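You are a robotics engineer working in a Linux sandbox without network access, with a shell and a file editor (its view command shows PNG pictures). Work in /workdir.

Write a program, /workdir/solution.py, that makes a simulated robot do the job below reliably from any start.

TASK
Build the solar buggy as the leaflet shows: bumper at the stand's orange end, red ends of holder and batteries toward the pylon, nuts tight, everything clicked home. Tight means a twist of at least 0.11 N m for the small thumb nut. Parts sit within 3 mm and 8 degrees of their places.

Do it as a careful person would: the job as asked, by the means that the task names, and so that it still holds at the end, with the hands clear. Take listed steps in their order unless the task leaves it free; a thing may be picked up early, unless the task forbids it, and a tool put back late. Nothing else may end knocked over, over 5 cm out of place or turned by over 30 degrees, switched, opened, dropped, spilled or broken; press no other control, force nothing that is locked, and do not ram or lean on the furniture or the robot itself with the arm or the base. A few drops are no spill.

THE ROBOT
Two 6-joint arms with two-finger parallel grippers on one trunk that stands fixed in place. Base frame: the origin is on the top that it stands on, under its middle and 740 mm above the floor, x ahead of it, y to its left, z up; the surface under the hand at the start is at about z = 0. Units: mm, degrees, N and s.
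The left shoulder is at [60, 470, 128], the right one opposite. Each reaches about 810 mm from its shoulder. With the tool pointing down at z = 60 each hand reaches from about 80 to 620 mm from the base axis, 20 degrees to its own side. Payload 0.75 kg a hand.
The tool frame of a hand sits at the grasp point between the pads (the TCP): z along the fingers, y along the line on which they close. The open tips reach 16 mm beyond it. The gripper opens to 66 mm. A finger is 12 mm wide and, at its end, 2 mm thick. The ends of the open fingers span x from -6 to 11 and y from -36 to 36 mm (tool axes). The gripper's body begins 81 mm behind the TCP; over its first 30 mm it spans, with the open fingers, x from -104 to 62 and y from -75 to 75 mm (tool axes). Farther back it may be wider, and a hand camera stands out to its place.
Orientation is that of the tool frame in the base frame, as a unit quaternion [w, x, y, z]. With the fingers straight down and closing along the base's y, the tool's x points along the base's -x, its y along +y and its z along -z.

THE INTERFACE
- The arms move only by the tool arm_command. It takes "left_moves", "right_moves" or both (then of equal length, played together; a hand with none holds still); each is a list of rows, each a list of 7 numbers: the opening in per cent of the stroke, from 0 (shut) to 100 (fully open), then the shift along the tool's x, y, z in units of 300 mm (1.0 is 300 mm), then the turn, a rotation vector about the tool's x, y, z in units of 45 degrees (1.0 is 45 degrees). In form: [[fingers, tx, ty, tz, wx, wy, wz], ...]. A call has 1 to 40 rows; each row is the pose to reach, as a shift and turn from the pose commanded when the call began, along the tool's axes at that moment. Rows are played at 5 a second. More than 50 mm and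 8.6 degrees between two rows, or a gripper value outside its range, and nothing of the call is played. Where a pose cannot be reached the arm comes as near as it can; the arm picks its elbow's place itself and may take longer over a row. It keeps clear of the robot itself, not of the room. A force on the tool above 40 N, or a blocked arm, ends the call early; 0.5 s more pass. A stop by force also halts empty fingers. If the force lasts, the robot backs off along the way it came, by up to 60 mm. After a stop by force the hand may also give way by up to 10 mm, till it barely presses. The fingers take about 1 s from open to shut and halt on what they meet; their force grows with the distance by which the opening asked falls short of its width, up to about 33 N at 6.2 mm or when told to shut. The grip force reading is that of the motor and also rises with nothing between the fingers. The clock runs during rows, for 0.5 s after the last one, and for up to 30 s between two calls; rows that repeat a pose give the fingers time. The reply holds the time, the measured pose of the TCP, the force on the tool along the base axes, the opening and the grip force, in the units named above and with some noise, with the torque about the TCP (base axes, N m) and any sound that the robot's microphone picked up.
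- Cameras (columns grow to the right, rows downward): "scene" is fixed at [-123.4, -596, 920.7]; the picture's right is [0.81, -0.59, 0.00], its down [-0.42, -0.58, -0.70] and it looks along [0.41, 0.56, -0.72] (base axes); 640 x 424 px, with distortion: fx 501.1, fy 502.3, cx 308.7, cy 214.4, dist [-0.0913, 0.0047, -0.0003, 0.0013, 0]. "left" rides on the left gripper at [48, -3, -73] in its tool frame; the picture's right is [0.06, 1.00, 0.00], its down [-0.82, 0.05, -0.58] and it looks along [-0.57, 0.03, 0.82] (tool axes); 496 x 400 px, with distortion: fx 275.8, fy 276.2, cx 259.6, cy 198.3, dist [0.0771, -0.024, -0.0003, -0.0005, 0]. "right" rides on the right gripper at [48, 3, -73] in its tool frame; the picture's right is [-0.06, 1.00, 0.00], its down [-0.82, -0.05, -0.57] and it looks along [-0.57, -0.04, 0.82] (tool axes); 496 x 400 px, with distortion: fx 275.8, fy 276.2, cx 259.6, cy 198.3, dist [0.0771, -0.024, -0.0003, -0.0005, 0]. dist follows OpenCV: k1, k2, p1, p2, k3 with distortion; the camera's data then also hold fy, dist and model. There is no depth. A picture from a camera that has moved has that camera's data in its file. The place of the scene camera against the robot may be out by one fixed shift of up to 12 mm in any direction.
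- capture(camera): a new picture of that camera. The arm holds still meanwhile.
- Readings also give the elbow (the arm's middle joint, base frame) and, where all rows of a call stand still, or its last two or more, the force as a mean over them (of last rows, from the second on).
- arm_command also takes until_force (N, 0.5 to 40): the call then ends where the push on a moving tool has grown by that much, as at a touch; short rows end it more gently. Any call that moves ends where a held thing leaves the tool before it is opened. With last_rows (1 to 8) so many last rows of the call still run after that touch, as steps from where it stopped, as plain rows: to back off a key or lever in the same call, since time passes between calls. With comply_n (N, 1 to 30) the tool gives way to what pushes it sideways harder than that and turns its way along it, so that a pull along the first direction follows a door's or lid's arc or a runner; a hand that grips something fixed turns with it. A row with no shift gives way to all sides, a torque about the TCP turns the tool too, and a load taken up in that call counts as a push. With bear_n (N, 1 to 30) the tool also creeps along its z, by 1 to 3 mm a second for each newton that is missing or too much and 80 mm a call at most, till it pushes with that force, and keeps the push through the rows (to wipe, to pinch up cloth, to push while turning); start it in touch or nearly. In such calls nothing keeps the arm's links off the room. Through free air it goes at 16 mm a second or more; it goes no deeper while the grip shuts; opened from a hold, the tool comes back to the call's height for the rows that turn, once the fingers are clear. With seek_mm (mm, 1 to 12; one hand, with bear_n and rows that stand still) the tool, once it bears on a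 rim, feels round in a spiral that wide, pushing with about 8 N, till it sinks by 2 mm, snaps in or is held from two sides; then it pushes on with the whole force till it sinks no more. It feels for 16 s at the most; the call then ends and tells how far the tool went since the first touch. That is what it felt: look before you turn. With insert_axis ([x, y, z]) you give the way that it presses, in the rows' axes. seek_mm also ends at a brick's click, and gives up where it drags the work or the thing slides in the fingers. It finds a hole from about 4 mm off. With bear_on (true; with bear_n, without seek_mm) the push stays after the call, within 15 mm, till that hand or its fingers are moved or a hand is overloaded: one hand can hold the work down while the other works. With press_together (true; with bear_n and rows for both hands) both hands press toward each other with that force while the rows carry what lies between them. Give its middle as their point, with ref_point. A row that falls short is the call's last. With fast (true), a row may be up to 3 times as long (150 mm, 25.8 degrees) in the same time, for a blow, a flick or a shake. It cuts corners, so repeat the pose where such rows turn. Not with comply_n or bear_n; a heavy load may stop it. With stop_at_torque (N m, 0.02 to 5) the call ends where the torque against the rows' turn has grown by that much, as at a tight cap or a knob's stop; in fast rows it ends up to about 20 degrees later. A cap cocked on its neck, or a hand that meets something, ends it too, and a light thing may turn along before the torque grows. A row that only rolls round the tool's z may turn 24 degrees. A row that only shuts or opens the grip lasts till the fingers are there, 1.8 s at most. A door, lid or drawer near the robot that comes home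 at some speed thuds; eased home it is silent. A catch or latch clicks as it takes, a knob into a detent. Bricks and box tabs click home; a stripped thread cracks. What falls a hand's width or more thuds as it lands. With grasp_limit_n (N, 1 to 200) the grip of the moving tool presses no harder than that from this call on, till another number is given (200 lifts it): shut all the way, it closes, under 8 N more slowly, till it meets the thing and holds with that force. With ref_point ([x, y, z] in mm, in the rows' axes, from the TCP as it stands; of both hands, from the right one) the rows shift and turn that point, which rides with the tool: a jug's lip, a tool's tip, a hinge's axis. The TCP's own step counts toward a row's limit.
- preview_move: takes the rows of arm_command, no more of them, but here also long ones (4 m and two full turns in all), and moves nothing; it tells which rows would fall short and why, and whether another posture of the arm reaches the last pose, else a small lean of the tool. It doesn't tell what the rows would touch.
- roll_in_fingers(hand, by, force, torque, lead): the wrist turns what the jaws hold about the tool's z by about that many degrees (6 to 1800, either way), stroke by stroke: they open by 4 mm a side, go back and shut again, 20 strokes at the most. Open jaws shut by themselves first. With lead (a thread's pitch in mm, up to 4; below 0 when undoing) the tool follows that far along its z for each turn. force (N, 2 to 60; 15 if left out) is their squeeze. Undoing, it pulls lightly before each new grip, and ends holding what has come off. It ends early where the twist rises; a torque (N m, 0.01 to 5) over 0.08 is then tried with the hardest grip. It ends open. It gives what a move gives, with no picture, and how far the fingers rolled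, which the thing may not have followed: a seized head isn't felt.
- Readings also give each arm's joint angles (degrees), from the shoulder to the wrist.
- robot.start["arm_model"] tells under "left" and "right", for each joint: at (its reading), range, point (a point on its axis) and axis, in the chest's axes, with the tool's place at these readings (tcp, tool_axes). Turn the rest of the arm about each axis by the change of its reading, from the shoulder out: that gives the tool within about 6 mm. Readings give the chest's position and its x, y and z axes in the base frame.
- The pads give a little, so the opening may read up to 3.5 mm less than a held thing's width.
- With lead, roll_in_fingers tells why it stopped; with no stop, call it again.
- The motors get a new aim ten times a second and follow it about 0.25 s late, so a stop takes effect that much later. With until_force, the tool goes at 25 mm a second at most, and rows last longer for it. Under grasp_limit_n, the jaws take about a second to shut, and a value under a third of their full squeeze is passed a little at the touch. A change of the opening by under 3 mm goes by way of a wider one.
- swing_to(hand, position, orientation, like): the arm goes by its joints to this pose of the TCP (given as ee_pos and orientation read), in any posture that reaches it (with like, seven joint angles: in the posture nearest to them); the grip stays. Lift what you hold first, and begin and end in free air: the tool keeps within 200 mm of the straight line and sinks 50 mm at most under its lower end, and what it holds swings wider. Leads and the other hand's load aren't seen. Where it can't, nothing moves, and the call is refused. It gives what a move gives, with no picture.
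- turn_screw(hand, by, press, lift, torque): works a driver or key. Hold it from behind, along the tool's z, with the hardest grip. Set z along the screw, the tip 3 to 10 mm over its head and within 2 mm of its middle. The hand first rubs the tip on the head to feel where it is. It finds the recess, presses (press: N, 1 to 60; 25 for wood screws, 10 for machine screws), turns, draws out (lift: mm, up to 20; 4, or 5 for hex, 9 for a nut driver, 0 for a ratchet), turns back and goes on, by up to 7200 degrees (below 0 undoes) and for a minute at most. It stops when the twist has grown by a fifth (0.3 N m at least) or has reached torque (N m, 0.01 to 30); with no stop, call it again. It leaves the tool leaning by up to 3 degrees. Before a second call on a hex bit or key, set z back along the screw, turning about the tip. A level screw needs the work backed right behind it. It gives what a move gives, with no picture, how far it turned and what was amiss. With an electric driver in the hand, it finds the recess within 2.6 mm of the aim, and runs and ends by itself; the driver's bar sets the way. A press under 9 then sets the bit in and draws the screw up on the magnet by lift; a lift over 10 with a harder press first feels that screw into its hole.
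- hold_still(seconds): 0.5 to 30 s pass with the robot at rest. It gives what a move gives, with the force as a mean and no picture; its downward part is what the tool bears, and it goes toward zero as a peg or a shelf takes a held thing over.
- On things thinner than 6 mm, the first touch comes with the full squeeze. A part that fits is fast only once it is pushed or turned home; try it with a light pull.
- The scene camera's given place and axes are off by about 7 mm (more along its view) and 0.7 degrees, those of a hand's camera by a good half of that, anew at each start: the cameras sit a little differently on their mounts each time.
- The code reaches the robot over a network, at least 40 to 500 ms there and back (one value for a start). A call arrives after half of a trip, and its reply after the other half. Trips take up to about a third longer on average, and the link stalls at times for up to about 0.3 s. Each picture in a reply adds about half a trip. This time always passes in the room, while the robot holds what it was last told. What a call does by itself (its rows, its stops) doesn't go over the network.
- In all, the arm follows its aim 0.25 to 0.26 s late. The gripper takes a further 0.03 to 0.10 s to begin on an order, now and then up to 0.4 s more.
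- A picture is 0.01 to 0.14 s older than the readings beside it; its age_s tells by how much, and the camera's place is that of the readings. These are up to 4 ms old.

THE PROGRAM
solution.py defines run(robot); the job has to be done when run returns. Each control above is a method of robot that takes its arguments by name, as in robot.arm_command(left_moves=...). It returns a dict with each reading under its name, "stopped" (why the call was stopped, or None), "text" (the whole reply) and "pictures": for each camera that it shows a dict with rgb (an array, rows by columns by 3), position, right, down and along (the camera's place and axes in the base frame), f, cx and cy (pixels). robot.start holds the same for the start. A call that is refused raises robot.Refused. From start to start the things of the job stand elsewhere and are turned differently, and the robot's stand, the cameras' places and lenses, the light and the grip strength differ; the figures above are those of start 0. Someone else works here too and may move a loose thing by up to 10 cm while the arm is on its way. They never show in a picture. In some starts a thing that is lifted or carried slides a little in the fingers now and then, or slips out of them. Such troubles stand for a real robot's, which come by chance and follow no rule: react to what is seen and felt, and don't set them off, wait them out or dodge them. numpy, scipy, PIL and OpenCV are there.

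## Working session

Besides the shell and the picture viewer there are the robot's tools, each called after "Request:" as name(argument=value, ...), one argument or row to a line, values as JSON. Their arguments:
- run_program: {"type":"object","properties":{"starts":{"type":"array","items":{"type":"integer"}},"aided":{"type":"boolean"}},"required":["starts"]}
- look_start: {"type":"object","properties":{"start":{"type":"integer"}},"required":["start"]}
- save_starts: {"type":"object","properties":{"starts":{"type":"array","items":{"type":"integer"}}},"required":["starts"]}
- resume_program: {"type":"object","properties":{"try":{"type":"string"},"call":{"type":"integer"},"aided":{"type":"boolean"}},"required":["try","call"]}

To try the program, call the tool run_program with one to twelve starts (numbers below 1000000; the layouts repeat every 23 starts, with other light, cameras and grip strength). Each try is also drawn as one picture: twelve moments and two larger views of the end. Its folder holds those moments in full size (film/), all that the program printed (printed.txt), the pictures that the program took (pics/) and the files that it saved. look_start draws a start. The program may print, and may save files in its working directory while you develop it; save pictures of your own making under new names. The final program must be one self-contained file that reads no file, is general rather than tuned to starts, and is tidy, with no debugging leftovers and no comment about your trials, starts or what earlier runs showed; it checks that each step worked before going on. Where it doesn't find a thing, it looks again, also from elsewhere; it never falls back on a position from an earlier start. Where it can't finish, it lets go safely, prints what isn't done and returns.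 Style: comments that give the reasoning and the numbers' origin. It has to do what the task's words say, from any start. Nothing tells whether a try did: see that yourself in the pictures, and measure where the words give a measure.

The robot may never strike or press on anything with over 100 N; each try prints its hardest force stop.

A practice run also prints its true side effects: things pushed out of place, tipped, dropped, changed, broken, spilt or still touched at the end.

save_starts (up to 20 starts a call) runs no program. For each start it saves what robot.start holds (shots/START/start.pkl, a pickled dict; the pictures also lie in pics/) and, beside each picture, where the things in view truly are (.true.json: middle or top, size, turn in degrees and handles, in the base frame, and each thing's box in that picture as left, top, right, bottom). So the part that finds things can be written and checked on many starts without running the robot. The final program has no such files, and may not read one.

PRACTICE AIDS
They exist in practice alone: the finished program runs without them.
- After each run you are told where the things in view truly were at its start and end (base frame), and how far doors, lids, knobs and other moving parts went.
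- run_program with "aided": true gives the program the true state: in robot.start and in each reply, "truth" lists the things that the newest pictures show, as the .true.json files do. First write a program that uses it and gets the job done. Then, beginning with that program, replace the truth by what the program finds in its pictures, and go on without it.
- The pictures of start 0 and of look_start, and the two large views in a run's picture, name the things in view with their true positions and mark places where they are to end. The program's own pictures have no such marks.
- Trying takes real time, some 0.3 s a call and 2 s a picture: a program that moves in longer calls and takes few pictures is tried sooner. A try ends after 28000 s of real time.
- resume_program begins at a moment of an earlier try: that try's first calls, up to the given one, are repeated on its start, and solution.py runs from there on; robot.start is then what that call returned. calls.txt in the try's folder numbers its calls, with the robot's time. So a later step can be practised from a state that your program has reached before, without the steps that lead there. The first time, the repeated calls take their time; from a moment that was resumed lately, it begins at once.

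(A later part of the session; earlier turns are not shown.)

```bash
cd /workdir; cat src/f_world.py
```

```text
# --------------------------------------------------------------------- world
# Where things lie and how the arms are out of true is worked out together, from
# all pictures that show things at rest.

FLAT = [0, 1, 5]  # the parts of a twist that are free on the table: x, y and heading
SHOT_SPREAD = spread(1.0, 0.3)  # what is left of an arm's error once it is calibrated


class Thing:
    """Something of a kind at a pose in the base frame; rest is how it lies on the table, or None if it doesn't."""

    def __init__(self, kind, t, rest="as laid out"):
        self.kind, self.solid, self.pose = kind, kind.solid, t
        self.rest = kind.laid_out if rest == "as laid out" else rest

    def spread(self, mm, degrees):
        """Covariance of its twist: on the table it is free mainly along that."""
        if self.rest:
            turned = carry_twist(pose(axes=self.pose[:3, :3]))
            return turned @ spread([mm, mm, 1.5], [0.5, 0.5, degrees]) @ turned.T
        centred = carry_twist(pose(-self.solid.middle))
        return centred @ spread(mm, degrees) @ centred.T

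    def centre(self):
        return apply(self.pose, self.solid.middle)


def shows(name, paints, upward):
    """Which faces show a paint. White stands out from the table only on those that the light falls on."""
    return (paints == PAINT_INDEX[name]) & ((upward > 0.6) | (name != "white"))


class Shot:
    """A hand camera's picture, with the joint angles that it was taken at."""

    def __init__(self, arm, q, gap, picture):
        self.arm, self.q, self.gap = arm, q, gap
        self.view = View(picture, arm.gains, inverse(arm.mount), gap)
        self.twist = np.zeros(6)
        self.sightings = []

    def tool(self):
        return twisted(self.arm.tool(self.q), self.twist)

    def camera(self):
        return self.tool() @ self.arm.mount

    def project(self, points):
        """Pixels of points in the base frame, and which of them are in view."""
        seen = apply(inverse(self.camera()), points)
        pixels = self.view.pixels(seen)
        return pixels, self.view.is_free(pixels) & (np.abs(seen[..., :2]).max(-1) < 1.1 * seen[..., 2])

    def share_in_view(self, thing):
        corners = apply(thing.pose, (thing.solid.corners + 0.2 * thing.solid.middle) / 1.2)
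        return self.project(corners)[1].mean()

    def scene(self, things, near=None):
        """The things as seen from this camera; with near, only those in line with that one."""
        to_camera = inverse(self.camera())

        def overlaps(a, b):
            to_a, to_b = apply(to_camera, a.centre()), apply(to_camera, b.centre())
            sizes = a.solid.radius / np.linalg.norm(to_a) + b.solid.radius / np.linalg.norm(to_b)
            return a is not b and angle_between(to_a, to_b) * DEG < 1.2 * sizes
        return [(thing.solid, to_camera @ thing.pose) for thing in things if near is None or overlaps(thing, near)]

    def covered(self, things, margin=2, paint=None):
        """Mask of the pixels that these things take up, or those pieces of them that can show a paint."""
        mask = np.zeros_like(self.view.free)
        for solid, t in self.scene(things):
            chosen = np.isin(solid.paints, [PAINT_INDEX[paint], PAINT_INDEX["print"]]) if paint else slice(None)
            for corners in apply(t, solid.corners).reshape(-1, 8, 3)[chosen]:
                if corners[:, 2].min() > 10:
                    cv2.fillConvexPoly(mask, cv2.convexHull(self.view.pixels(corners).round().astype(np.int32)), 1)
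        return cv2.dilate(mask, np.ones((2 * margin + 1,) * 2, np.uint8)) > 0

    def on_plane(self, pixels, z):
        """Where the pixels' rays meet the level plane at z, and the area there that each covers."""
        camera, rays = self.camera(), self.view.rays(pixels)
        down = np.maximum(-(rays @ camera[2, :3]), 0.05)
        reach = (camera[2, 3] - z) / down
        return apply(camera, rays * reach[:, None]), (reach / self.view.focal[0]) ** 2 * rays[:, 2] ** 3 / down

    def window(self, solid, t, margin=3, most=900):
        """An even sample of the free pixels around a solid."""
        corners = self.view.pixels(apply(t, solid.corners))
        low = np.maximum(corners.min(0) - margin, 0).astype(int)
        high = np.minimum(corners.max(0) + margin, self.view.free.shape[::-1]).astype(int)
        step = max(1, math.ceil(math.sqrt(np.prod(np.maximum(high - low, 0)) / most)))
        v, u = (k.ravel() for k in np.mgrid[low[1]:max(high[1], low[1]):step, low[0]:max(high[0], low[0]):step])
        free = self.view.free[v, u] > 0
        return u[free], v[free]

    def colour_match(self, kind, t, others=()):
        """How well the kind's paints at t (in the camera) cover the pixels of their colours, 0 to 1."""
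        u, v = self.window(kind.solid, t, 4)
        if not len(u):
            return 0.0
        _, paint, normal, owner = cast([(kind.solid, t), *others], self.view.rays(np.c_[u, v]))
        both = either = 0
        for name in kind.colours:
            drawn = (owner == 0) & shows(name, paint, normal @ self.camera()[2, :3])
            seen = self.view.matches(name)[v, u] & (owner <= 0)
            both, either = both + (drawn & seen).sum(), either + (drawn | seen).sum()
        return both / (either + 1)

    def sight(self, thing, others, mm=3.0, degrees=3.0):
        """Fits a thing that lies within some mm and degrees of its pose."""
        t, scene = inverse(self.camera()) @ thing.pose, self.scene(others, thing)
        reach = min(1.5 + 2 * mm * self.view.focal[0] / np.linalg.norm(apply(t, thing.solid.middle)), 16)
        found = fit(self.view, thing.solid, t, thing.spread(mm, degrees), reach, scene)
        found.likeness = found.quality * self.colour_match(thing.kind, found.pose, scene) ** 0.5
        return found


@functools.lru_cache(None)
def key_face(kind):
    """Middle and area of a laid-out part's first colour as seen from straight above."""
    solid = kind.solid
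    step, eye = max(0.5, solid.radius / 40), 5000 * UP
    x, y = np.meshgrid(*(np.arange(solid.low[k] + step / 2, solid.high[k], step) for k in (0, 1)))
    rays = unit(np.c_[x.ravel(), y.ravel(), 0 * x.ravel()] - eye)
    depth, paint, _ = solid.cast(eye, rays)
    keyed = np.isfinite(depth) & (paint == PAINT_INDEX[kind.colours[0]])
    return apply(kind.laid_out.pose, (eye + rays[keyed] * depth[keyed, None]).mean(0)), keyed.sum() * step ** 2


def on_the_table(point):
    """The part of the table that the arms can reach."""
    return 30 < point[0] < 740 and abs(point[1]) < 620


def guesses(shot, kind, mask):
    """For each patch in a mask of the first colour: (overlap, thing) for poses that would cover it, best first."""
    joined = cv2.morphologyEx(mask.astype(np.uint8), cv2.MORPH_CLOSE, np.ones((3, 3), np.uint8))
    count, labels, stats, _ = cv2.connectedComponentsWithStats(joined)
    middle, area = key_face(kind)
    to_camera = inverse(shot.camera())
    for label in range(1, count):
        if stats[label, 4] < 8:
            continue
        v, u = np.nonzero(labels == label)
        thinning = 1 + len(u) // 500
        points, cover = shot.on_plane(np.c_[u, v][::thinning], middle[2])
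        centre = cover @ points / cover.sum()
        if not 0.3 < cover.sum() * thinning / area < 3 + 60 * middle[2] / area or not on_the_table(centre):
            continue
        if kind.solid.radius > 55:
            x, y = np.linalg.eigh(np.cov(points[:, :2].T, aweights=cover))[1][:, 1]
            yaws = math.degrees(math.atan2(y, x)) + np.arange(0, kind.symmetry, 90 if kind is AXLE else 180)
        else:
            yaws = np.arange(0, kind.symmetry or 1, 18)
        found = []
        for yaw in yaws:
            t = on_table(*centre[:2], yaw) @ shift(-middle[0], -middle[1]) @ kind.laid_out.pose
            overlap = 0
            for _ in range(4 if kind.solid.radius > 100 else 2):
                u, v = shot.window(kind.solid, to_camera @ t, 6, 500)
                if not len(u):
                    break
                _, paint, normal, _ = cast([(kind.solid, to_camera @ t)], shot.view.rays(np.c_[u, v]))
                drawn = shows(kind.colours[0], paint, normal @ to_camera[:3, 2])
                if not drawn.any():
                    break
                overlap = (drawn & mask[v, u]).sum() / (drawn | (labels[v, u] == label)).sum()
                there, cover = shot.on_plane(np.c_[u, v][drawn], centre[2])
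                t = shift(*centre - cover @ there / cover.sum()) @ t
            found.append((overlap * (0.5 + shot.colour_match(kind, to_camera @ t)) / 1.5, Thing(kind, t)))
        yield sorted(found, key=lambda pair: -pair[0])


def laid_down(thing, t):
    """The thing at the pose nearest to t that its rest allows."""
    if not thing.rest:
        return Thing(thing.kind, t, None)
    level = t @ inverse(thing.rest.pose)
    return Thing(thing.kind, on_table(level[0, 3], level[1, 3], heading(level)) @ thing.rest.pose, thing.rest)


def adjust(arms, shots, rounds=4):
    """Least squares over the arms' errors, the sighted things' places and each picture's own small error."""
    shots = [shot for shot in shots if shot.sightings]
    things = list(dict.fromkeys(thing for shot in shots for thing, _ in shot.sightings))
    first_thing = 18 * len(arms)
    size = first_thing + 3 * len(things)
    for round_number in range(rounds):
        stiffness = np.r_[np.tile(Arm.ERROR_SIZES ** -2.0, len(arms)), np.tile([1e-4, 1e-4, 1.0], len(things))]
        normal, pull = np.diag(stiffness), np.zeros(size)
        pull[:first_thing] = -stiffness[:first_thing] * np.concatenate([arm.errors for arm in arms])
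        eliminated = []
        for shot in shots:
            tool, arm_rows = shot.tool(), shot.arm.error_rows(shot.q)
            own = np.linalg.inv(SHOT_SPREAD)
            own_pull, mixed = -own @ shot.twist, np.zeros((6, size))
            for thing, found in shot.sightings:
                expected = inverse(tool @ shot.arm.mount) @ thing.pose
                seen = thing.kind.nearest_twin(found.pose, expected)
                change = carry_twist(inverse(found.pose) @ seen)
                weight = np.linalg.inv(change @ np.linalg.inv(found.information + 1e-6 * np.eye(6)) @ change.T + spread(0.15, 0.1))
                miss = twist_between(expected, seen)
                if round_number:
                    weight /= 1 + miss @ weight @ miss / 12
                by_tool, rows = -carry_twist(inverse(tool) @ thing.pose), np.zeros((6, size))
                rows[:, 18 * arms.index(shot.arm):][:, :18] = by_tool @ arm_rows
                rows[:, first_thing + 3 * things.index(thing):][:, :3] = carry_twist(thing.rest.pose)[:, FLAT]
                normal += rows.T @ weight @ rows
                pull += rows.T @ weight @ miss
                own += by_tool.T @ weight @ by_tool
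                own_pull += by_tool.T @ weight @ miss
                mixed += by_tool.T @ weight @ rows
            eliminated.append(np.linalg.solve(own, np.c_[own_pull, mixed]))
            pull -= mixed.T @ eliminated[-1][:, 0]
            normal -= mixed.T @ eliminated[-1][:, 1:]
        step = np.linalg.solve(normal, pull)
        for k, arm in enumerate(arms):
            arm.errors = arm.errors + step[18 * k:][:18]
        for k, thing in enumerate(things):
            x, y, yaw = step[first_thing + 3 * k:][:3]
            thing.pose = thing.pose @ inverse(thing.rest.pose) @ on_table(x, y, yaw / DEG) @ thing.rest.pose
        for shot, solved in zip(shots, eliminated):
            shot.twist = shot.twist + solved[:, 0] - solved[:, 1:] @ step


def find_landmark(shots, kind):
    """Finds the stand or the chassis while the arms' errors are still unknown; notes the sightings."""
    sightings = []
    for shot in shots:
        for options in guesses(shot, kind, shot.view.matches(kind.colours[0])):
            if options[0][0] > 0.45:
                found = max((fit_from_afar(shot.view, kind.solid, inverse(shot.camera()) @ thing.pose, spread(10, 3), 12)
                             for _, thing in options), key=lambda f: f.quality)
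                if found.quality > 0.55:
                    sightings.append((shot, found))
    if not sightings:
        return None
    shot, best = max(sightings, key=lambda pair: pair[1].quality ** 3 * pair[1].runs)
    thing = laid_down(Thing(kind, np.eye(4)), shot.camera() @ best.pose)
    for shot, found in sightings:
        off = twist_between(thing.pose, shot.camera() @ found.pose)
        if np.linalg.norm(off[:3]) < 90 and abs(off[5]) < 25 * DEG:
            shot.sightings.append((thing, found))
    return thing


def clear_views(shots, thing, others, most):
    """The pictures that show the thing best: near, whole and not hidden behind the others."""
    ranked = []
    for shot in shots:
        share = shot.share_in_view(thing)
        if share > 0.3:
            middle = apply(inverse(shot.camera()), thing.centre())
            distance = np.linalg.norm(middle)
            hidden = cast(shot.scene(others, thing), unit(middle)[None])[0][0] < distance - thing.solid.radius
            if distance < 600 and not hidden:
                ranked.append((share ** 2 / distance, shot))
    return [shot for _, shot in sorted(ranked, key=lambda pair: -pair[0])[:most]]


def find(shots, kind, known):
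    """Candidates for a part that lies as laid out, among what the known things don't explain: (likeness, thing), best first."""
    seeds = []
    for shot in shots:
        ignored = shot.covered(known)
        # A black part in a shadow stands out only by being darker still.
        for paint in ("black", "shaded black") if kind.colours[0] == "black" else kind.colours[:1]:
            for options in guesses(shot, kind, shot.view.matches(paint) & ~ignored):
                seeds += [(overlap * shot.share_in_view(thing), shot, thing) for overlap, thing in options[:3] if overlap > 0.2]
    candidates, tried = [], []
    for _, shot, thing in sorted(seeds, key=lambda seed: -seed[0]):
        def close(other, mm, degrees):
            off = twist_between(thing.pose, kind.nearest_twin(other.pose, thing.pose))
            return np.linalg.norm(off[:3]) < mm and np.linalg.norm(off[3:]) < degrees * DEG
        if sum(close(other, 15, 360) for other in tried) >= 6 or len(tried) >= 30 or any(
                close(other, 8, 25) and likeness > 0.6 for likeness, other in candidates):
            continue
        tried.append(thing)
        found = shot.sight(thing, known, 3, 12)
        if found.likeness > 0.3:
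            thing = laid_down(thing, shot.camera() @ found.pose)
            views = [other for other in clear_views(shots, thing, known, 5) if other is not shot][:4]
            likenesses = [found.likeness] + [other.sight(thing, known, 4, 4).likeness for other in views]
            # Shadows or fingers may spoil a view or two.
            candidates.append((np.mean(sorted(likenesses)[-3:]) * (1 - 0.15 / len(likenesses)), thing))
    distinct = []
    for likeness, thing in sorted(candidates, key=lambda pair: -pair[0]):
        if all(np.linalg.norm(other.centre() - thing.centre()) > min(kind.solid.high - kind.solid.low) for _, other in distinct):
            distinct.append((likeness, thing))
    return distinct


def resight(shots, things, others, mm):
    """Notes the things' sightings afresh in the pictures that show them best."""
    for thing in things:
        for shot in shots:
            shot.sightings = [pair for pair in shot.sightings if pair[0] is not thing]
        large = thing.solid.radius > 100
        for shot in clear_views(shots, thing, others, 16 if large else 7):
            found = shot.sight(thing, others, mm, 1 if large else 3)
            if found.quality > 0.5 and found.runs >= (60 if large else 10):
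                shot.sightings.append((thing, found))


# ----------------------------------------------------------------- obstacles

GRID = 3.0
GRID_X, GRID_Y = np.meshgrid(np.arange(30, 800, GRID), np.arange(-700, 760, GRID), indexing="ij")


def votes(shots, masks, points):
    """In how many pictures each point falls on the mask."""
    count = np.zeros(len(points))
    for shot, mask in zip(shots, masks):
        pixels, in_view = shot.project(points)
        count += in_view & View.lies_on(mask, pixels)
    return count


def find_leaflets(shots):
    """A leaflet stands where the table looks warm, like paper; its sheet leans back from the front edge."""
    floor = np.stack([GRID_X, GRID_Y, 0 * GRID_X], -1)
    warmth, total = 0 * GRID_X, 0 * GRID_X + 1e-9
    for shot in shots:
        pixels, in_view = shot.project(floor)
        light, a, b = shot.view.read(cv2.GaussianBlur(shot.view.features, (0, 0), 1.0), pixels).transpose(2, 0, 1)
        weight = (in_view & (light > 60) & (np.hypot(a, b) < 0.14 * light)) / ((floor - shot.camera()[:3, 3]) ** 2).sum(-1)
        warmth, total = warmth + weight * (0.34 * a + 0.94 * b) / (light + 12), total + weight
    # Paper's warmth is about 0.04 and the table's 0.
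    foot = cv2.morphologyEx(np.uint8(warmth > 0.022 * total), cv2.MORPH_OPEN, np.ones((3, 3)))
    _, labels, stats, _ = cv2.connectedComponentsWithStats(cv2.morphologyEx(foot, cv2.MORPH_CLOSE, np.ones((3, 3))))
    leaflets = []
    for label in np.flatnonzero(stats[1:, 4] * GRID ** 2 > 12000) + 1:
        cells = np.c_[GRID_X[labels == label], GRID_Y[labels == label]]
        # The front edge is the line facing the robot with most cells right behind it and fewest before it.
        options = []
        for yaw in np.arange(-8, 8.1, 0.5):
            depth = cells @ spin("z", yaw)[:2, 0]
            options += [(((depth >= front) & (depth < front + 15)).sum() - 2 * ((depth < front) & (depth > front - 15)).sum(), yaw, front)
                        for front in depth.min() + np.arange(0, 90, 1.5)]
        _, yaw, front = max(options)
        depth, side = (cells @ spin("z", yaw)[:2, :2]).T
        ends = np.percentile(side[(depth > front) & (depth < front + 60)], [0.5, 99.5])
        if front > 400:
            leaflets.append(Thing(leaflet(ends[1] - ends[0] + 6), spin("z", yaw) @ shift(front - 1.5, ends.mean())))
    return leaflets


def relief(things):
    """The heights of the things over the grid."""
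    heights, cells = np.zeros(GRID_X.size), np.c_[GRID_X.ravel(), GRID_Y.ravel(), 0 * GRID_X.ravel()]
    for thing in things:
        corners = apply(thing.pose, thing.solid.corners)
        under = np.flatnonzero(((cells >= corners.min(0)) & (cells <= corners.max(0)))[:, :2].all(1))
        eye = thing.centre() + 1e5 * UP
        rays = unit(cells[under] - eye)
        depth = thing.solid.cast(apply(inverse(thing.pose), eye), rays @ thing.pose[:3, :3])[0]
        heights[under] = np.maximum(heights[under], eye[2] + depth * rays[:, 2])
    return heights.reshape(GRID_X.shape).astype(np.float32)


def widened(heights, mm):
    return cv2.dilate(heights, cv2.getStructuringElement(cv2.MORPH_ELLIPSE, (2 * round(mm / GRID) + 1,) * 2))


def height_at(heights, points):
    i, j = (np.clip((points[..., k] - grid[0, 0]) / GRID + 0.5, 0, grid.shape[k] - 1).astype(int)
            for k, grid in enumerate((GRID_X, GRID_Y)))
    return heights[i, j]


def clutter(shots, known):
    """Heights of whatever else stands on the table: all that no picture shows to be bare table or air."""
    covers = [shot.covered(known, 3) for shot in shots]
    bare = [cv2.erode(shot.view.matches("table").astype(np.uint8), np.ones((3, 3))) for shot in shots]
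    solid = [~(shot.view.matches("table") | cover) for shot, cover in zip(shots, covers)]
    heights, cells = np.zeros(GRID_X.size), np.arange(GRID_X.size)
    for z in range(2, 90, 6):
        points = np.c_[GRID_X.ravel()[cells], GRID_Y.ravel()[cells], 0 * cells + z]
        cells = cells[(votes(shots, bare, points) == 0) & (votes(shots, solid, points) >= 2)]
        heights[cells] = z + 4
    heights = heights.reshape(GRID_X.shape).astype(np.float32)
    # Shadows at the foot of known things aren't clutter.
    cells = np.c_[GRID_X[heights > 0], GRID_Y[heights > 0], 0 * GRID_X[heights > 0] + 3]
    nearest = np.min([thing.solid.distance(apply(inverse(thing.pose), cells)) for thing in known], 0)
    heights[heights > 0] *= nearest > 6
    return cv2.morphologyEx(heights, cv2.MORPH_OPEN, np.ones((2, 2)))
```

```bash
cd /workdir; cat src/f_zstray.py src/h_table.py
```

```text
# --------------------------------------------------------------- stray parts
# A part that has fallen may lie any way up, and on anything. Its colours give the
# place and a rough pose; its edges, in several pictures together, give the exact one.

@functools.lru_cache(None)
def sprites(kind):
    """What a part shows from 200 directions: 100 points each, their paints and normals, and the area of a point."""
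    solid, k = kind.solid, np.arange(200) + 0.5
    z, azimuth = 1 - k / 100, k * math.pi * (3 - 5 ** 0.5)
    sights, seen = np.c_[np.sqrt(1 - z * z) * np.cos(azimuth), np.sqrt(1 - z * z) * np.sin(azimuth), z], []
    shares = np.stack(np.meshgrid(*[(np.arange(22) + 0.5) / 22] * 2), -1).reshape(-1, 2)
    for sight in sights:
        across, eye = tipping(UP, sight)[:3, :2], solid.middle + 3000 * sight
        flat = (solid.corners - solid.middle) @ across
        rays = unit(solid.middle + (flat.min(0) + shares * np.ptp(flat, axis=0)) @ across.T - eye)
        depth, paint, normal = solid.cast(eye, rays)
        hits = np.flatnonzero(np.isfinite(depth))
        some = hits[np.linspace(0, len(hits) - 1, 100).round().astype(int)]
        seen.append((eye + rays[some] * depth[some, None], paint[some], normal[some],
                     np.ptp(flat, axis=0).prod() * len(hits) / len(rays) / 100))
    return sights, *(np.array(v) for v in zip(*seen))


class Evidence:
    """Where a picture shows a part's colours (1), where it doesn't (-1), and where known things leave that open (0)."""

    def __init__(self, shot, kind, known):
        self.shot, self.kind, self.known = shot, kind, known
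        self.maps = [np.float32(np.where(shot.view.matches(name), 1, -1) * (shot.view.free > 0) * ~shot.covered(known, 2, name))
                     for name in kind.colours]

    def depth(self):
        """How far the known things are, at every third pixel."""
        v, u = np.mgrid[1:self.maps[0].shape[0] + 2:3, 1:self.maps[0].shape[1] + 2:3]
        return cast(self.shot.scene(self.known), self.shot.view.rays(np.stack([u, v], -1)))[0].reshape(u.shape)

    def vote(self, points):
        """A point that doesn't show the colours may be hidden, so that counts half."""
        pixels, in_view = self.shot.project(points)
        value = View.read(np.max(self.maps, 0), pixels)
        return in_view * np.maximum(value, value / 2)

    def agreement(self, poses):
        """For each pose of the part: the area of it that shows in the right colour, less the area that doesn't."""
        sights, points, paints, normals, areas = sprites(self.kind)
        eye, axes = self.shot.camera()[:3, 3], poses[:, :3, :3]
        side = (np.einsum("pij,pi->pj", axes, eye - poses[:, :3, 3] - axes @ self.kind.solid.middle) @ sights.T).argmax(1)
        points = points[side] @ axes.transpose(0, 2, 1) + poses[:, None, :3, 3]
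        pixels, upward = self.shot.project(points)[0], np.einsum("pmj,pj->pm", normals[side], axes[:, 2])
        value = sum(View.read(image, pixels) * shows(name, paints[side], upward) for name, image in zip(self.kind.colours, self.maps))
        u, v = (np.clip(pixels[..., k] / 3, 0, self.depth.shape[1 - k] - 1).astype(int) for k in (0, 1))
        value *= np.linalg.norm(points - eye, axis=2) < self.depth[v, u] + 4
        return np.where(points[..., 2] < -1.5, -1, value).sum(1) * areas[side]


def likely_places(evidence, kind, ground, clutter_heights, near):
    """Points where several pictures show the part's colours: above the clutter, and on or near the ground's heights."""
    step = 5.0 if near is not None else 8.0
    ranges = [(v - 160, v + 160) for v in near[:2]] if near is not None else [(30, 740), (-620, 620)]
    points = np.stack(np.meshgrid(*(np.arange(*r, step) for r in ranges + [(3, 125)]), indexing="ij"), -1)
    possible = ((points[..., 2] > height_at(widened(clutter_heights, 6), points))
                & (points[..., 2] < height_at(widened(ground, 15), points) + min(2 * kind.solid.radius, 60)))
    count = np.zeros(possible.shape)
    count[possible] = np.maximum(sum(e.vote(block) for e in evidence for block in [points[possible]]) - 1, 0)
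    count = gaussian_filter(count, max(0.3 * kind.solid.radius / step, 0.8), mode="constant")
    least = count.max() / 8
    while count.max() > least:
        place = points[np.unravel_index(count.argmax(), count.shape)]
        count[np.linalg.norm(points - place, axis=3) < 1.5 * kind.solid.radius] = 0
        yield place


def rough_poses(evidence, kind, place):
    """The poses near a place that agree best with the colours, by climbing from many orientations."""
    random, solid = np.random.default_rng(0), kind.solid

    def posed(axes, middles):
        poses = np.tile(np.eye(4), (len(axes), 1, 1))
        poses[:, :3, :3], poses[:, :3, 3] = axes, middles - axes @ solid.middle
        return poses, sum(e.agreement(poses) for e in evidence)
    lying = [(spin("z", yaw) @ rest.pose)[:3, :3] for rest in kind.rests if rest.stable for yaw in range(0, 360, 10)]
    axes = np.concatenate([Rotation.from_quat(random.normal(size=(1200, 4))).as_matrix(), lying * 3])
    poses, scores = posed(axes, place + random.normal(size=(len(axes), 3)) * 0.12 * solid.radius)
    for size, count in zip(np.geomspace(1, 0.15, 10), (80, 80, 60, 60, 40, 40, 40, 30, 30, 30)):
        poses = poses[np.argsort(-scores)[:count]]
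        steps = random.normal(size=(10, count, 6)) * size * np.repeat([1.5 + 0.08 * solid.radius, 10 * DEG], 3)
        steps[0] = 0
        axes = Rotation.from_rotvec(steps[..., 3:].reshape(-1, 3)).as_matrix() @ np.tile(poses[:, :3, :3], (10, 1, 1))
        poses, scores = posed(axes, (poses[:, :3, 3] + poses[:, :3, :3] @ solid.middle + steps[..., :3]).reshape(-1, 3))
        best = scores.reshape(10, count).argmax(0) * count + np.arange(count)
        poses, scores = poses[best], scores[best]
    distinct = []
    for t in poses[np.argsort(-scores)]:
        if all(np.linalg.norm(twist_between(t, kind.nearest_twin(other, t))[3:]) > 25 * DEG for other in distinct):
            distinct.append(t)
    return distinct[:5]


def nearest_rest(thing):
    """The part laid into the stable rest that it is within 25 degrees and 6 mm of, or None."""
    kind = thing.kind
    for rest in kind.rests:
        for roll in [kind.rolled(a) for a in range(0, 360, 10)] if kind.axis else [np.eye(4)]:
            t = thing.pose @ roll
            middle = apply(rest.pose, kind.solid.middle)
            if rest.stable and angle_between(t[:3, :3] @ rest.pose[2, :3], UP) < 25 and abs(thing.centre()[2] - middle[2]) < 6:
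                axes = tipping(t[:3, :3] @ rest.pose[2, :3], UP)[:3, :3] @ t[:3, :3]
                return Thing(kind, pose(np.r_[thing.centre()[:2], middle[2]] - axes @ kind.solid.middle, axes), rest)
    return None


def refine(shots, thing, others):
    """Fits a thing to several pictures together, each with its own small error. Gives its likeness in them."""
    for mm, degrees in ((3, 8), (1.5, 4)):
        prior = np.linalg.inv(thing.spread(mm, degrees))
        normal, pull = prior.copy(), np.zeros(6)
        for shot in shots:
            found = shot.sight(thing, others, mm, degrees)
            if found.quality > 0.4:
                trust = np.linalg.inv(np.eye(6) + found.information @ spread(0.7, 0.3))
                normal += trust @ found.information
                pull += trust @ (found.information + prior) @ twist_between(thing.pose, shot.camera() @ found.pose)
        thing.pose = laid_down(thing, twisted(thing.pose, np.linalg.solve(normal, pull))).pose
    likenesses = sorted(shot.sight(thing, others, 0.8, 0.7).likeness for shot in shots)
    # Shadows or fingers may spoil a view or two.
    return np.mean(likenesses[-3:]) * (1 - 0.15 / len(likenesses))


def locate(shots, kind, known, clutter_heights, near=None):
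    """The likeliest (likeness, thing) for a part that lies in any way, near a point or anywhere."""
    evidence, best = {shot: Evidence(shot, kind, known) for shot in shots}, (0.0, None)
    ground = np.maximum(relief([thing for thing in known if thing.kind.name != "leaflet"]), clutter_heights)
    for place in itertools.islice(likely_places(evidence.values(), kind, ground, clutter_heights, near), 6):
        views = clear_views(shots, Thing(kind, pose(place - kind.solid.middle)), known, 5)
        for t in rough_poses([evidence[shot] for shot in views], kind, place) if len(views) > 1 else ():
            free = Thing(kind, t, None)
            options = [(refine(views, free, known), free)]
            lying = nearest_rest(free)
            if lying:  # far more often than not, it lies plainly on the table
                options.append((refine(views, lying, known) + 0.05, lying))
            note("candidate", place, [(round(l, 2), round(angle_between(th.pose[:3, 2], UP)), *th.centre().round()) for l, th in options])  # dev
            best = max(best, *options, key=lambda pair: pair[0])
            if options[0][0] < best[0] - 0.3 or best[0] < 0.15:
                break
        if best[0] > 0.6:
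            break
    return best


# ----------------------------------------------------------------- the table

# Hand poses for a look at the whole table: x, y to the arm's own side, z, heading and tilt.
SURVEY = ((260, 400, 240, 0, 5), (130, 210, 250, 0, 5), (270, 200, 250, 0, 5), (400, 230, 250, 0, 5),
          (490, 330, 240, 0, -8), (420, 380, 240, 70, 0), (420, 300, 230, -80, 5), (380, 150, 210, -90, 5),
          (230, 170, 230, -90, 5), (300, 90, 190, -150, 0), (200, 330, 220, -100, 10))
PARK = (250, 400, 240, 0, 0)
LIKELY = 0.3  # the likeness from which a candidate is taken to be the part


class Lost(Exception):
    """The job can't go on."""


def hand_pose(arm, x, y, z, yaw, tilt):
    return on_table(x, arm.side * y, arm.side * yaw, z) @ spin("y", tilt) @ DOWN


class Table:
    """Knows where everything is, and takes the hands about between the things."""

    def __init__(self, robot):
        self.robot = robot
        self.arms = [Arm(robot, name) for name in ("left", "right")]
        self.stand = self.buggy = None
        self.leaflets, self.loose, self.layers = [], [], Room.layered(0 * GRID_X)
        self.busy = None

    def things(self, *without):
        return [thing for thing in [self.stand, self.buggy] + self.leaflets + self.loose if thing and thing not in without]

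    def room(self, *without):
        return Room(self.things(*without) + [ROBOT], self.layers)

    def picture(self, arm):
        return self.robot.capture(camera=arm.name)["pictures"][arm.name]

    def look(self, arm, gap=0.0):
        return Shot(arm, arm.q, max(arm.gap, gap), self.picture(arm))

    def survey(self):
        """Looks at the whole table, calibrates cameras and arms on what it sees, and charts the parts."""
        shots = []
        for arm in self.arms:
            arm.take(self.robot.hold_still(seconds=0.5))
            arm.glide(arm.solve(hand_pose(arm, *PARK)))
        for arm in self.arms:
            taken = []
            for view in SURVEY:
                arm.glide(arm.solve(hand_pose(arm, *view)))
                taken.append((arm.q, self.picture(arm)))
            arm.glide(arm.solve(hand_pose(arm, *PARK)))
            arm.gains, arm.mount, _ = calibrate_camera([picture for _, picture in taken], arm.mount, arm.gap)
            shots += [Shot(arm, q, arm.gap, picture) for q, picture in taken]
        self.chart(shots)

    def chart(self, shots):
        self.stand, chassis = (find_landmark(shots, kind) for kind in (STAND, CHASSIS))
        if not self.stand or not chassis:
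            raise Lost("the stand or the chassis is nowhere to be seen")
        self.loose = [chassis]
        adjust(self.arms, shots, 6)
        resight(shots, self.things(), self.things(), 3)
        adjust(self.arms, shots)
        self.leaflets = find_leaflets(shots)
        for kind in PARTS[1:]:
            for _ in range(kind.count):
                for likeness, thing in find(shots, kind, self.things())[:1]:
                    if likeness > LIKELY:
                        self.loose.append(thing)
                        resight(shots, [thing], self.things(), 4)
                        adjust(self.arms, shots, 3)
        resight(shots, [self.stand] + self.loose, self.things(), 2)
        adjust(self.arms, shots)
        self.leaflets = find_leaflets(shots)
        self.heights = clutter(shots, self.things())
        self.layers = Room.layered(self.heights)

    def use(self, arm):
        """One arm works at a time; the other waits at its own side."""
        if self.busy not in (None, arm):
            self.travel(self.busy, hand_pose(self.busy, *PARK))
        self.busy = arm

    def travel(self, arm, target, load=np.zeros((0, 3))):
        """Takes the hand, with a load given as points in the tool frame, to the target by a clear way."""
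        goal, room, hand = arm.solve(target), self.room(), hand_points(round(arm.opening))[::3]
        if arm.margin(goal) < -3:
            raise Trouble("a pose is beyond the %s arm's reach" % arm.name)
        points, extra = np.vstack([hand[:, :3], load]), np.r_[hand[:, 3], np.zeros(len(load))]

        def clearance(q):
            there = apply(arm.tool(q), points)
            return (np.minimum(room.distances(there, extra + 25), there[:, 2]) - extra).min()
        ends = [(arm.tool(q)[:3, 3], clearance(q) - 1) for q in (arm.q, goal)]

        def shortfall(way):
            """By how much the way comes closer to anything than 20 mm, or than its ends do nearby."""
            worst = 0.0
            for a, b in zip([arm.q] + way, way):
                for share in np.linspace(0, 1, 2 + int(np.abs(b - a) @ [450, 450, 400, 200, 250, 100] / 25)):
                    q = a + (b - a) * share
                    wanted = min(20, *(clear + 0.25 * np.linalg.norm(arm.tool(q)[:3, 3] - end) for end, clear in ends))
                    worst = max(worst, wanted - clearance(q))
            return worst
        raised, high = np.array([0, -6, 0, 0, 0, 0]) * DEG, arm.solve(hand_pose(arm, 270, 230, 250, 0, 0))
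        best = None
        for via, (up, down) in itertools.product((0, 1), ((0, 0), (1, 1), (2, 2), (4, 1), (1, 4), (4, 4))):
            middle = [np.r_[high[:5], (arm.q[5] + goal[5]) / 2]] * via
            way = [arm.q + up * raised] * (up > 0) + middle + [goal + down * raised] * (down > 0) + [goal]
            best = min(best or (np.inf, way), (shortfall(way), way), key=lambda pair: pair[0])
            if best[0] <= 0:
                break
        note("travel", len(best[1]), best[0])  # dev
        if best[0] > 12:
            raise Trouble("there is no clear way for the %s arm" % arm.name)
        for q in best[1]:
            arm.glide(q, rest=2 if q is goal else 0)

    def look_around(self, point, distance=210.0, count=4):
        """Pictures of a place from well different sides."""
        room, options = self.room(), {arm: [] for arm in self.arms}
        for arm, yaw, tilt in itertools.product(self.arms, range(0, 360, 30), (-10, 10, 30)):
            axes = (spin("z", yaw) @ DOWN @ spin("y", -tilt))[:3, :3]
            ray = axes @ (-0.31, 0, 0.95)  # through the upper half of the picture, which the fingers leave free
            tool = pose(point - distance * ray - axes @ arm.mount[:3, 3], axes)
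            if arm.margin(arm.roughly(tool)) > 4 and room.hand_clearance(tool, STROKE, 20) > 15:
                options[arm].append((tool, ray))
        arm = max(self.arms, key=lambda a: len(options[a]))
        chosen = sorted(options[arm], key=lambda option: option[1][2])[:1]
        while len(chosen) < min(count, len(options[arm])):
            chosen.append(max(options[arm], key=lambda option: min(angle_between(option[1], ray) for _, ray in chosen)))
        return self.tour(arm, sorted((tool for tool, _ in chosen), key=lambda tool: arm.roughly(tool)[5]))

    def tour(self, arm, tools):
        self.use(arm)
        arm.opening, shots = STROKE, []
        for tool in tools:
            self.travel(arm, tool)
            shots.append(self.look(arm))
        return shots

    def search(self, kind, near):
        """Finds a part that isn't where it was: first round the place near, then on the whole table."""
        shots = []
        for everywhere in (False, True)[near is None:]:
            if everywhere:
                for arm in self.arms:
                    shots += self.tour(arm, [hand_pose(arm, *view) for view in SURVEY])
            else:
                shots += self.look_around(np.r_[near[:2], 10])
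            candidates = find(shots, kind, self.things(), kind.rests)
            note("search", kind.name, [(round(l, 2), t.centre().round().tolist(), kind.rests.index(t.rest)) for l, t in candidates[:3]])  # dev
            if candidates and candidates[0][0] > (LIKELY if everywhere else 0.45):
                self.loose.append(candidates[0][1])
                return
        raise Lost("the %s is nowhere to be seen" % kind.name)
```

```bash
cd /workdir; cat src/g_plan.py
```

```text
# ------------------------------------------------------------------ the job
# The leaflet's steps in their order. Seats are poses in the chassis's frame.

class Step:
    """lead_in: how far out of its seat a part is clear of what it goes onto. It goes in along its own -z."""

    def __init__(self, kind, seat, lead_in, clicks=True):
        self.kind, self.seat, self.lead_in, self.clicks = kind, seat, lead_in, clicks
        self.depth = THREAD if kind is NUT else 0.0

    def has_entered(self, short):
        return short < self.lead_in - 2.5


THREAD = 4.5  # a nut drops onto its post until it is this far from home
PANEL_SEAT = DECK + 36
CRADLE = DECK + 60.3
STEPS = [
    Step(CHASSIS, np.eye(4), 6, False),
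    *(Step(AXLE, shift(x, 0, 10.8 - WHEEL), 12.5, False) for x in (FRONT_AXLE, REAR_AXLE)),
    *(Step(KEEPER, shift(x, 0, BLOCK_TOP), 5.5) for x in (FRONT_AXLE, REAR_AXLE)),
    Step(BUMPER, shift(BUMPER_PEGS, 0, DECK), 9.3),
    Step(SWITCH, shift(SWITCH_POCKET, 0, DECK), 5.4),
    Step(HOLDER, shift(BAY, 0, DECK), 7.8),
    *(Step(BATTERY, shift(BAY, y, DECK + 2.2), 15.5) for y in (15.2, -15.2)),
    *(Step(SPACER, shift(BAY + x, 0, DECK), POST_TOP - DECK, False) for x in (POST, -POST)),
    Step(PANEL, shift(BAY, 0, PANEL_SEAT), POST_TOP - PANEL_SEAT, False),
    *(Step(NUT, shift(BAY + x, 0, PANEL_SEAT + 3.5), POST_TOP - PANEL_SEAT - 3.5, False) for x in (POST, -POST)),
    Step(PYLON, shift(PYLON_POCKET, 0, DECK), 7.8),
    Step(MOTOR, shift(PYLON_POCKET, 0, CRADLE), 6.7, False),
    Step(CLIP, shift(PYLON_POCKET, 0, CRADLE), 7),
    Step(PROPELLER, shift(PYLON_POCKET - 17.5, 0, CRADLE + 7.5) @ spin("y", -90), 6.5),
]


class Pinch:
    """Two faces to hold a part by: their middle, the heading of the line between them, and their distance."""

    def __init__(self, middle, yaw, width, cost=0.0, frame=np.eye(4), reaches=(9, 6, 4, 2), leans=range(-180, 180, 10)):
        self.frame = frame @ pose(middle) @ spin("z", yaw - 90)
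        self.width, self.cost, self.reaches, self.leans = width, cost, reaches, leans


def all_round(middle, width, cost=0.0, **options):
    return [Pinch(middle, yaw, width, cost, **options) for yaw in range(0, 180, 15)]


PINCHES = {
    CHASSIS: [Pinch((BAY + x, 0, 5), 90, 58, abs(x) / 20, reaches=(4, 3, 2)) for x in (0, -20, 20)]
    + [Pinch((BAY, y, 7.5), 90, 2.6, 6, reaches=(3.5,)) for y in (27.7, -27.7)],
    AXLE: [Pinch((0, 0, WHEEL), 0, 12, 0, AXLE.rolled(a), reaches=(5, 4, 3)) for a in range(0, 180, 15)],
    KEEPER: [Pinch((0, 0, 5), 0, 24, reaches=(4, 3, 2)), Pinch((0, 0, 5), 90, 56, 3, reaches=(4, 3, 2))],
    BUMPER: [Pinch((x, 0, 9), 90, 56, abs(x) / 4) for x in (0, 2, -2)] + [Pinch((0, 0, 8), 0, 14)],
    SWITCH: [Pinch((0, 0, 11), 90, 22, reaches=(2.5,)), Pinch((0, 0, 11), 0, 12, reaches=(2.5,))],
    HOLDER: [Pinch((x, 0, 5.5), 90, 15, reaches=(3, 2)) for x in (17.5, -17.5)]
    + [Pinch((x, 0, 4.5), 90, 50, 3, reaches=(3, 2)) for x in (18, -18)]
    + [Pinch((0, y, 9), 0, 59, 3, reaches=(6, 4)) for y in (15, -15)],
    BATTERY: [Pinch((0, 0, 7), 90, 14, 0, BATTERY.rolled(a), reaches=(5, 4, 3)) for a in range(0, 180, 15)]
    + [Pinch((0, 0, 7), 0, 50, 3, reaches=(5, 4))],
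    SPACER: all_round((0, 0, 27), 14),
    PANEL: [Pinch((x, 0, 1.7), 90, 56, abs(x) / 10, reaches=(5, 3, 1)) for x in (0, -15, 15)],
    NUT: all_round((0, 0, 8), 20.6, reaches=(4, 3)),
    PYLON: [Pinch((0, 0, 62), 90, 28, reaches=(9, 6)), Pinch((0, 0, 62), 0, 31.6, reaches=(9, 6))],
    MOTOR: [Pinch((0, 0, 7.5), 90, 19.8, reaches=(5, 4, 3))],
    CLIP: [Pinch((0, 0, 13), 90, 27), Pinch((0, 0, 14), 0, 11.8, 2)],
    PROPELLER: [Pinch((0, 0, 10), yaw, 21, reaches=(1.6,), leans=(0, 10, -10)) for yaw in (28, 118)],
}
# Where the fingertips press a part home that stands in its seat's mouth. They straddle the switch's rocker.
TOUCH = {"reaches": (-0.4,), "leans": (0,)}
PRESSES = {kind: all_round((0, 0, z), 0, **TOUCH) for kind, z in (
    (CHASSIS, DECK), (AXLE, WHEEL + 6), (KEEPER, 10), (BUMPER, 14), (HOLDER, 2.2), (BATTERY, 14), (PANEL, 3.7),
    (PYLON, 60.3), (MOTOR, 15), (CLIP, 18.4), (PROPELLER, 12))}
PRESSES.update({SWITCH: [Pinch((0, 0, 14.9), 90, 16, **TOUCH)], SPACER: all_round((0, 0, 36), 9, **TOUCH)})


# ------------------------------------------------------------------ planning

PAD_X = 3.6  # the middle of a fingertip along the tool's x
HOVER = 55.0  # from this far back the camera sees a part whole and the fingers are clear of it
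ROBOT = Thing(Kind("robot", rod("z", (0, 0), (0, 45), 62, "grey") + rod("z", (0, 0), (45, 800), 30, "grey") + mirrored(
    rod("z", (60, 470), (0, 30), 125, "black") + rod("z", (60, 470), (30, 200), 70, "black"), "y"), "black", 360), np.eye(4))


# Rail, camera, the bracket opposite it (two boxes) and wrist, as ranges of the tool's x, y and z.
HAND_BLOCKS = (((-37, 37), (-76, 76), (-106, -80)), ((37, 63), (-14, 14), (-96, -68)), ((-116, -85), (-27, 27), (-125, -95)),
               ((-85, -30), (-27, 27), (-137, -106)), ((-30, 30), (-30, 30), (-240, -106)))


def surface_points(x, y, z, step):
    grid = np.stack(np.meshgrid(*(np.linspace(a, b, 2 + int((b - a) / step)) for a, b in (x, y, z)), indexing="ij"), -1)
    inner = np.zeros(grid.shape[:3], bool)
    inner[1:-1, 1:-1, 1:-1] = True
    return grid[~inner]


@functools.lru_cache(None)
def hand_points(opening):
    """Points on the hand as rows of x, y, z and the extra room that each is given."""
    rows, table = [], np.array(FINGER[::-1], float)
    for z in [16, 13, 10, 7, 4, 0, -4, -8, -12, -16, -20, -26, -32, -39, -46, -54, -62, -70, -78]:
        x0, x1, thick = (np.interp(z, table[:, 0], table[:, k]) for k in (1, 2, 3))
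        ring = surface_points((x0, x1), (opening / 2, opening / 2 + thick), (z, z), 3.5 if z > -21 else 7)
        rows += [np.c_[np.unique(ring, axis=0) * [1, side, 1], np.full(len(ring) // 2, np.interp(z, (-60, 0), (3, 0)))]
                 for side in (-1, 1)]
    for block in HAND_BLOCKS:
        points = surface_points(*block, 14)
        rows.append(np.c_[points, np.full(len(points), 5)])
    return np.concatenate(rows)


class Room:
    """Tells how near points come to the things and the clutter on the table."""

    def __init__(self, things, layers):
        self.things, self.layers, self._openings = things, layers, {}

    @staticmethod
    def layered(heights):
        """For each 6 mm of height: how far it is to the nearest clutter that rises above it."""
        return np.array([(np.minimum(cv2.distanceTransform(np.uint8(heights <= z), cv2.DIST_L2, 5), 99) - 0.5) * GRID
                         for z in range(0, 102, 6)])

    def distances(self, points, enough):
        """Each point's distance from the nearest obstacle, up to enough."""
        cells = ((points - [GRID_X[0, 0] - GRID / 2, GRID_Y[0, 0] - GRID / 2, 0]) / [GRID, GRID, 6]).astype(int)
        i, j, k = np.clip(cells, 0, np.array(self.layers.shape)[[1, 2, 0]] - 1).T
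        least = np.minimum(self.layers[k, i, j], enough)
        low, high, farthest = points.min(0), points.max(0), np.max(enough)
        for thing in self.things:
            centre = thing.centre()
            if np.linalg.norm(centre - np.clip(centre, low, high)) < thing.solid.radius + farthest:
                local = apply(inverse(thing.pose), points)
                near = np.maximum(local - thing.solid.high, thing.solid.low - local).max(1) < least
                if near.any():
                    least[near] = np.minimum(least[near], thing.solid.distance(local[near]))
        return least

    def hand_clearance(self, tool, opening, enough):
        hand = hand_points(round(opening))
        points, extra = apply(tool, hand[:, :3]), hand[:, 3]
        if (points[:, 2] - extra).min() < 0.9:
            return -9.0
        return (self.distances(points, extra + enough) - extra).min()

    def widest_opening(self, tool, width):
        """The opening that leaves the fingers most room between the part and its neighbours, and that room."""
        key = width, (np.r_[tool[:3, 3] * 3, tool[:3, 1:3].ravel() * 100].round() + 0).tobytes()
        if key not in self._openings:
            best, clear = (-9.0, width), self.hand_clearance(tool, width, 4)
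            for play in sorted({min(play, (STROKE - width) / 2) for play in (1.9, 2.8, 4, 6)}) if clear > 0 else ():
                clear = min(clear, self.hand_clearance(tool, width + 2 * play, 4))
                if clear < best[0]:
                    break
                best = min(clear, play - 0.5), width + 2 * play
            self._openings[key] = best[::-1]
        return self._openings[key]


class Grasp:
    """A pose of the tool in the part's frame."""

    def __init__(self, kind, pinch, t, cost):
        self.kind, self.pinch, self.width, self.pose, self.cost = kind, pinch, pinch.width, t, cost

    def fits(self):
        """Whether the hand is clear of the part itself."""
        hand, solid = hand_points(round(self.width + 3)), self.kind.solid
        points = apply(self.pose, hand[:, :3])
        near = np.maximum(points - solid.high, solid.low - points).max(1) < 10
        return not near.any() or (solid.distance(points[near]) - hand[near, 3]).min() > 0.3


@functools.lru_cache(None)
def grasps(kind, pressing=False):
    """All ways to put the fingers on the part's pinches, or on the place to press it."""
    # A nut has to sit on the axis that the hand rolls about.
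    x = 0 if kind is NUT else -PAD_X
    return [Grasp(kind, pinch, pinch.frame @ spin("y", lean) @ DOWN @ spin("z", flip) @ shift(x, 0, reach - 16),
                  pinch.cost + 0.4 * (pinch.reaches[0] - reach))
            for pinch in (PRESSES if pressing else PINCHES)[kind]
            for lean in pinch.leans for flip in (0, 180) for reach in pinch.reaches]


def awkwardness(arm, tools, widths, out=UP, most_lean=56):
    """A cost for each tool pose from the joints' limits and its lean against out; inf where it's out of the question."""
    cost = np.full(tools.shape[:-2], np.inf)
    lean = np.degrees(np.arccos(np.clip(-tools[..., :3, 2] @ out, -1, 1)))
    tips = (tools[..., 2, 3] + 16 * tools[..., 2, 2] + PAD_X * tools[..., 2, 0] - 5 * np.abs(tools[..., 2, 0])
            - (widths / 2 + 4) * np.abs(tools[..., 2, 1]))
    chosen = (lean < most_lean) & (tips > 0.9)
    margin = np.minimum(*(arm.margin(arm.roughly(tools[chosen] @ shift(z=-back))) for back in (0, HOVER)))
    cost[chosen] = np.where(margin > 0, (lean[chosen] / 15) ** 2 + 12 / (np.abs(margin) + 4), np.inf)
    return cost


class Stance:
    """An arm with its hand round a part at t: the opening to use, and a cost."""

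    def __init__(self, arm, grasp, t, opening, cost):
        self.arm, self.grasp, self.part, self.opening, self.cost = arm, grasp, t, opening, cost


def stance(arm, grasp, t, room, way_out=45 * UP):
    """Checks a grasp on a part at t, which comes or goes by the shift way_out. None where it won't do."""
    tool = t @ grasp.pose
    cost = awkwardness(arm, tool[None], grasp.width, unit(way_out))[0]
    if np.isinf(cost) or arm.margin(arm.roughly(pose(way_out) @ tool)) < 0 or not grasp.fits:
        return None
    opening, clear = room.widest_opening(tool, grasp.width)
    if clear < 0.5 or any(room.hand_clearance(other, opening, 1) < 0.5 for other in (tool @ shift(z=-HOVER), pose(way_out) @ tool)):
        return None
    return Stance(arm, grasp, t, opening, cost + 6 / (clear + 0.5) - 1.3)


class Planner:
    """Chooses arm and grasp for a step, with a stop on the table where no one grasp serves both ends."""

    def __init__(self, arms, step, frame, room, pressing=False):
        self.arms, self.step, self.kind, self.room = arms, step, step.kind, room
        if pressing:
            rolls = [np.eye(4)]
        elif self.kind is PROPELLER:  # it may sit on its shaft at any angle
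            rolls = [spin("z", a) for a in range(0, 90, 15)]
        else:
            rolls = [self.kind.rolled(a) for a in range(0, 360, 15)] if self.kind.axis else [np.eye(4)]
        self.seats = np.array([frame @ step.seat @ twin @ roll for twin in self.kind.twins for roll in rolls])
        self.out = (frame @ step.seat)[:3, 2]
        self.grasps = grasps(self.kind, pressing)
        self.poses, self.widths, self.costs = (np.array([getattr(grasp, name) for grasp in self.grasps])
                                               for name in ("pose", "width", "cost"))
        self.seat_costs = self.bounds(self.seats[:, None], self.out, 3 if self.kind is NUT else 56)
        self._ends = {}

    def bounds(self, t, *lean_limits):
        """The least that each arm's grasps can cost on a part at t."""
        return np.array([awkwardness(arm, t @ self.poses, self.widths, *lean_limits) for arm in self.arms])

    def end(self, a, k):
        """The best stance for seating the part with arm a and grasp k."""
        if (a, k) not in self._ends:
            best = None
            for seat in np.argsort(self.seat_costs[a, :, k], kind="stable")[:8]:
                if self.seat_costs[a, seat, k] < (best.cost - 0.2 if best else np.inf):
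                    option = stance(self.arms[a], self.grasps[k], self.seats[seat], self.room, self.out * (self.step.lead_in + 25))
                    best = option if option and (not best or option.cost < best.cost) else best
            self._ends[a, k] = best
        return self._ends[a, k]

    def cheapest(self, bounds, check, count=1, tries=300):
        """Checks arms and grasps in the order of their bounds; gives the best (cost, ...) that check returns."""
        found = []
        for index in np.argsort(bounds, axis=None, kind="stable"):
            a, k = np.unravel_index(index, bounds.shape)
            if not tries or bounds[a, k] >= (found[count - 1][0] - 0.3 if len(found) >= count else np.inf):
                break
            if self.grasps[k].fits:
                tries, result = tries - 1, check(a, k)
                found = sorted(found + [result], key=lambda entry: entry[0]) if result else found
        return found[:count]

    def ending(self):
        """The best stance at the seat, or None."""
        def check(a, k):
            return self.end(a, k) and (self.costs[k] + self.end(a, k).cost, self.end(a, k))
        return next((end for _, end in self.cheapest(self.costs + self.seat_costs.min(1), check)), None)

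    def direct(self, t):
        """(cost, stance at the start, stance at the seat) for a part at t, or None."""
        def check(a, k):
            end = self.end(a, k)
            start = end and stance(self.arms[a], self.grasps[k], t, self.room)
            return start and (self.costs[k] + start.cost + 2 * end.cost, start, end)
        return next(iter(self.cheapest(self.costs + self.bounds(t) + 2 * self.seat_costs.min(1), check)), None)

    def free_spots(self):
        """Places on the table with room for the part, and a cost that is lower where there is more."""
        spots = np.array([(x, y, 0) for x in range(110, 500, 20) for y in range(-360, 361, 20)], float)
        room = np.min([self.room.distances(spots + [0, 0, z], 200.0) for z in (3, 14, 35)], 0)
        spare = room - np.linalg.norm((self.kind.solid.high - self.kind.solid.low)[:2]) / 2 * (0.4 if self.kind is CHASSIS else 1)
        return spots[spare > 10], 60 / np.minimum(spare[spare > 10], 50)

    def stopover(self, t, rest, held=None):
        """(cost, stance at the start, stance on the table) that leaves the part lying in rest, well placed to go on.

        held: the stance of a hand that already has the part."""
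        level = np.array([on_table(0, 0, yaw) @ rest.pose for yaw in range(0, 360, 30)])

        def leans(lying):
            """What each grasp's lean costs on a part that lies so."""
            usable = np.isfinite(np.min([self.bounds(on_table(330, y, yaw) @ lying).min(0) for y in (250, -250) for yaw in (0, 90)], 0))
            return np.where(usable, (np.degrees(np.arccos(np.clip(-(lying @ self.poses)[:, 2, 2], -1, 1))) / 15) ** 2, np.inf)
        lying = leans(rest.pose)

        def first(a, k):
            start = stance(self.arms[a], self.grasps[k], t, self.room)
            return start and (self.costs[k] + start.cost + lying[k], start, lying[k])

        def last(a, k):
            end = self.end(a, k)
            return end and (self.costs[k] + 2 * end.cost + lying[k], end, lying[k])
        legs = [[(0, held, 0)] if held else self.cheapest(self.costs + self.bounds(t) + lying, first, 10)]
        if rest is self.kind.rests[0]:
            legs.append(self.cheapest(self.costs + 2 * self.seat_costs.min(1) + lying, last, 10))
        spots, crowding = self.free_spots()
        if not all(legs) or not len(spots):
            return None
        places = np.array([pose(spot) for spot in spots])[:, None] @ level
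        costs = [np.array([cost - lean + awkwardness(leg.arm, places @ leg.grasp.pose, leg.grasp.width) for cost, leg, lean in options])
                 for options in legs]
        bounds = sum(cost.min(0) for cost in costs) + crowding[:, None]
        outline = apply(pose(self.kind.solid.middle), surface_points(*np.outer(self.kind.solid.high - self.kind.solid.low, [-0.5, 0.5]), 12))
        for index in np.argsort(bounds, axis=None, kind="stable")[:150]:
            i, j = np.unravel_index(index, bounds.shape)
            if np.isfinite(bounds[i, j]) and self.room.distances(apply(places[i, j], outline), 8.0).min() > 7:
                chosen = [options[cost[:, i, j].argmin()][1] for options, cost in zip(legs, costs)]
                there = [stance(leg.arm, leg.grasp, places[i, j], self.room) for leg in chosen]
                if all(there):
                    return bounds[i, j], chosen[0], there[0]
        return None
```

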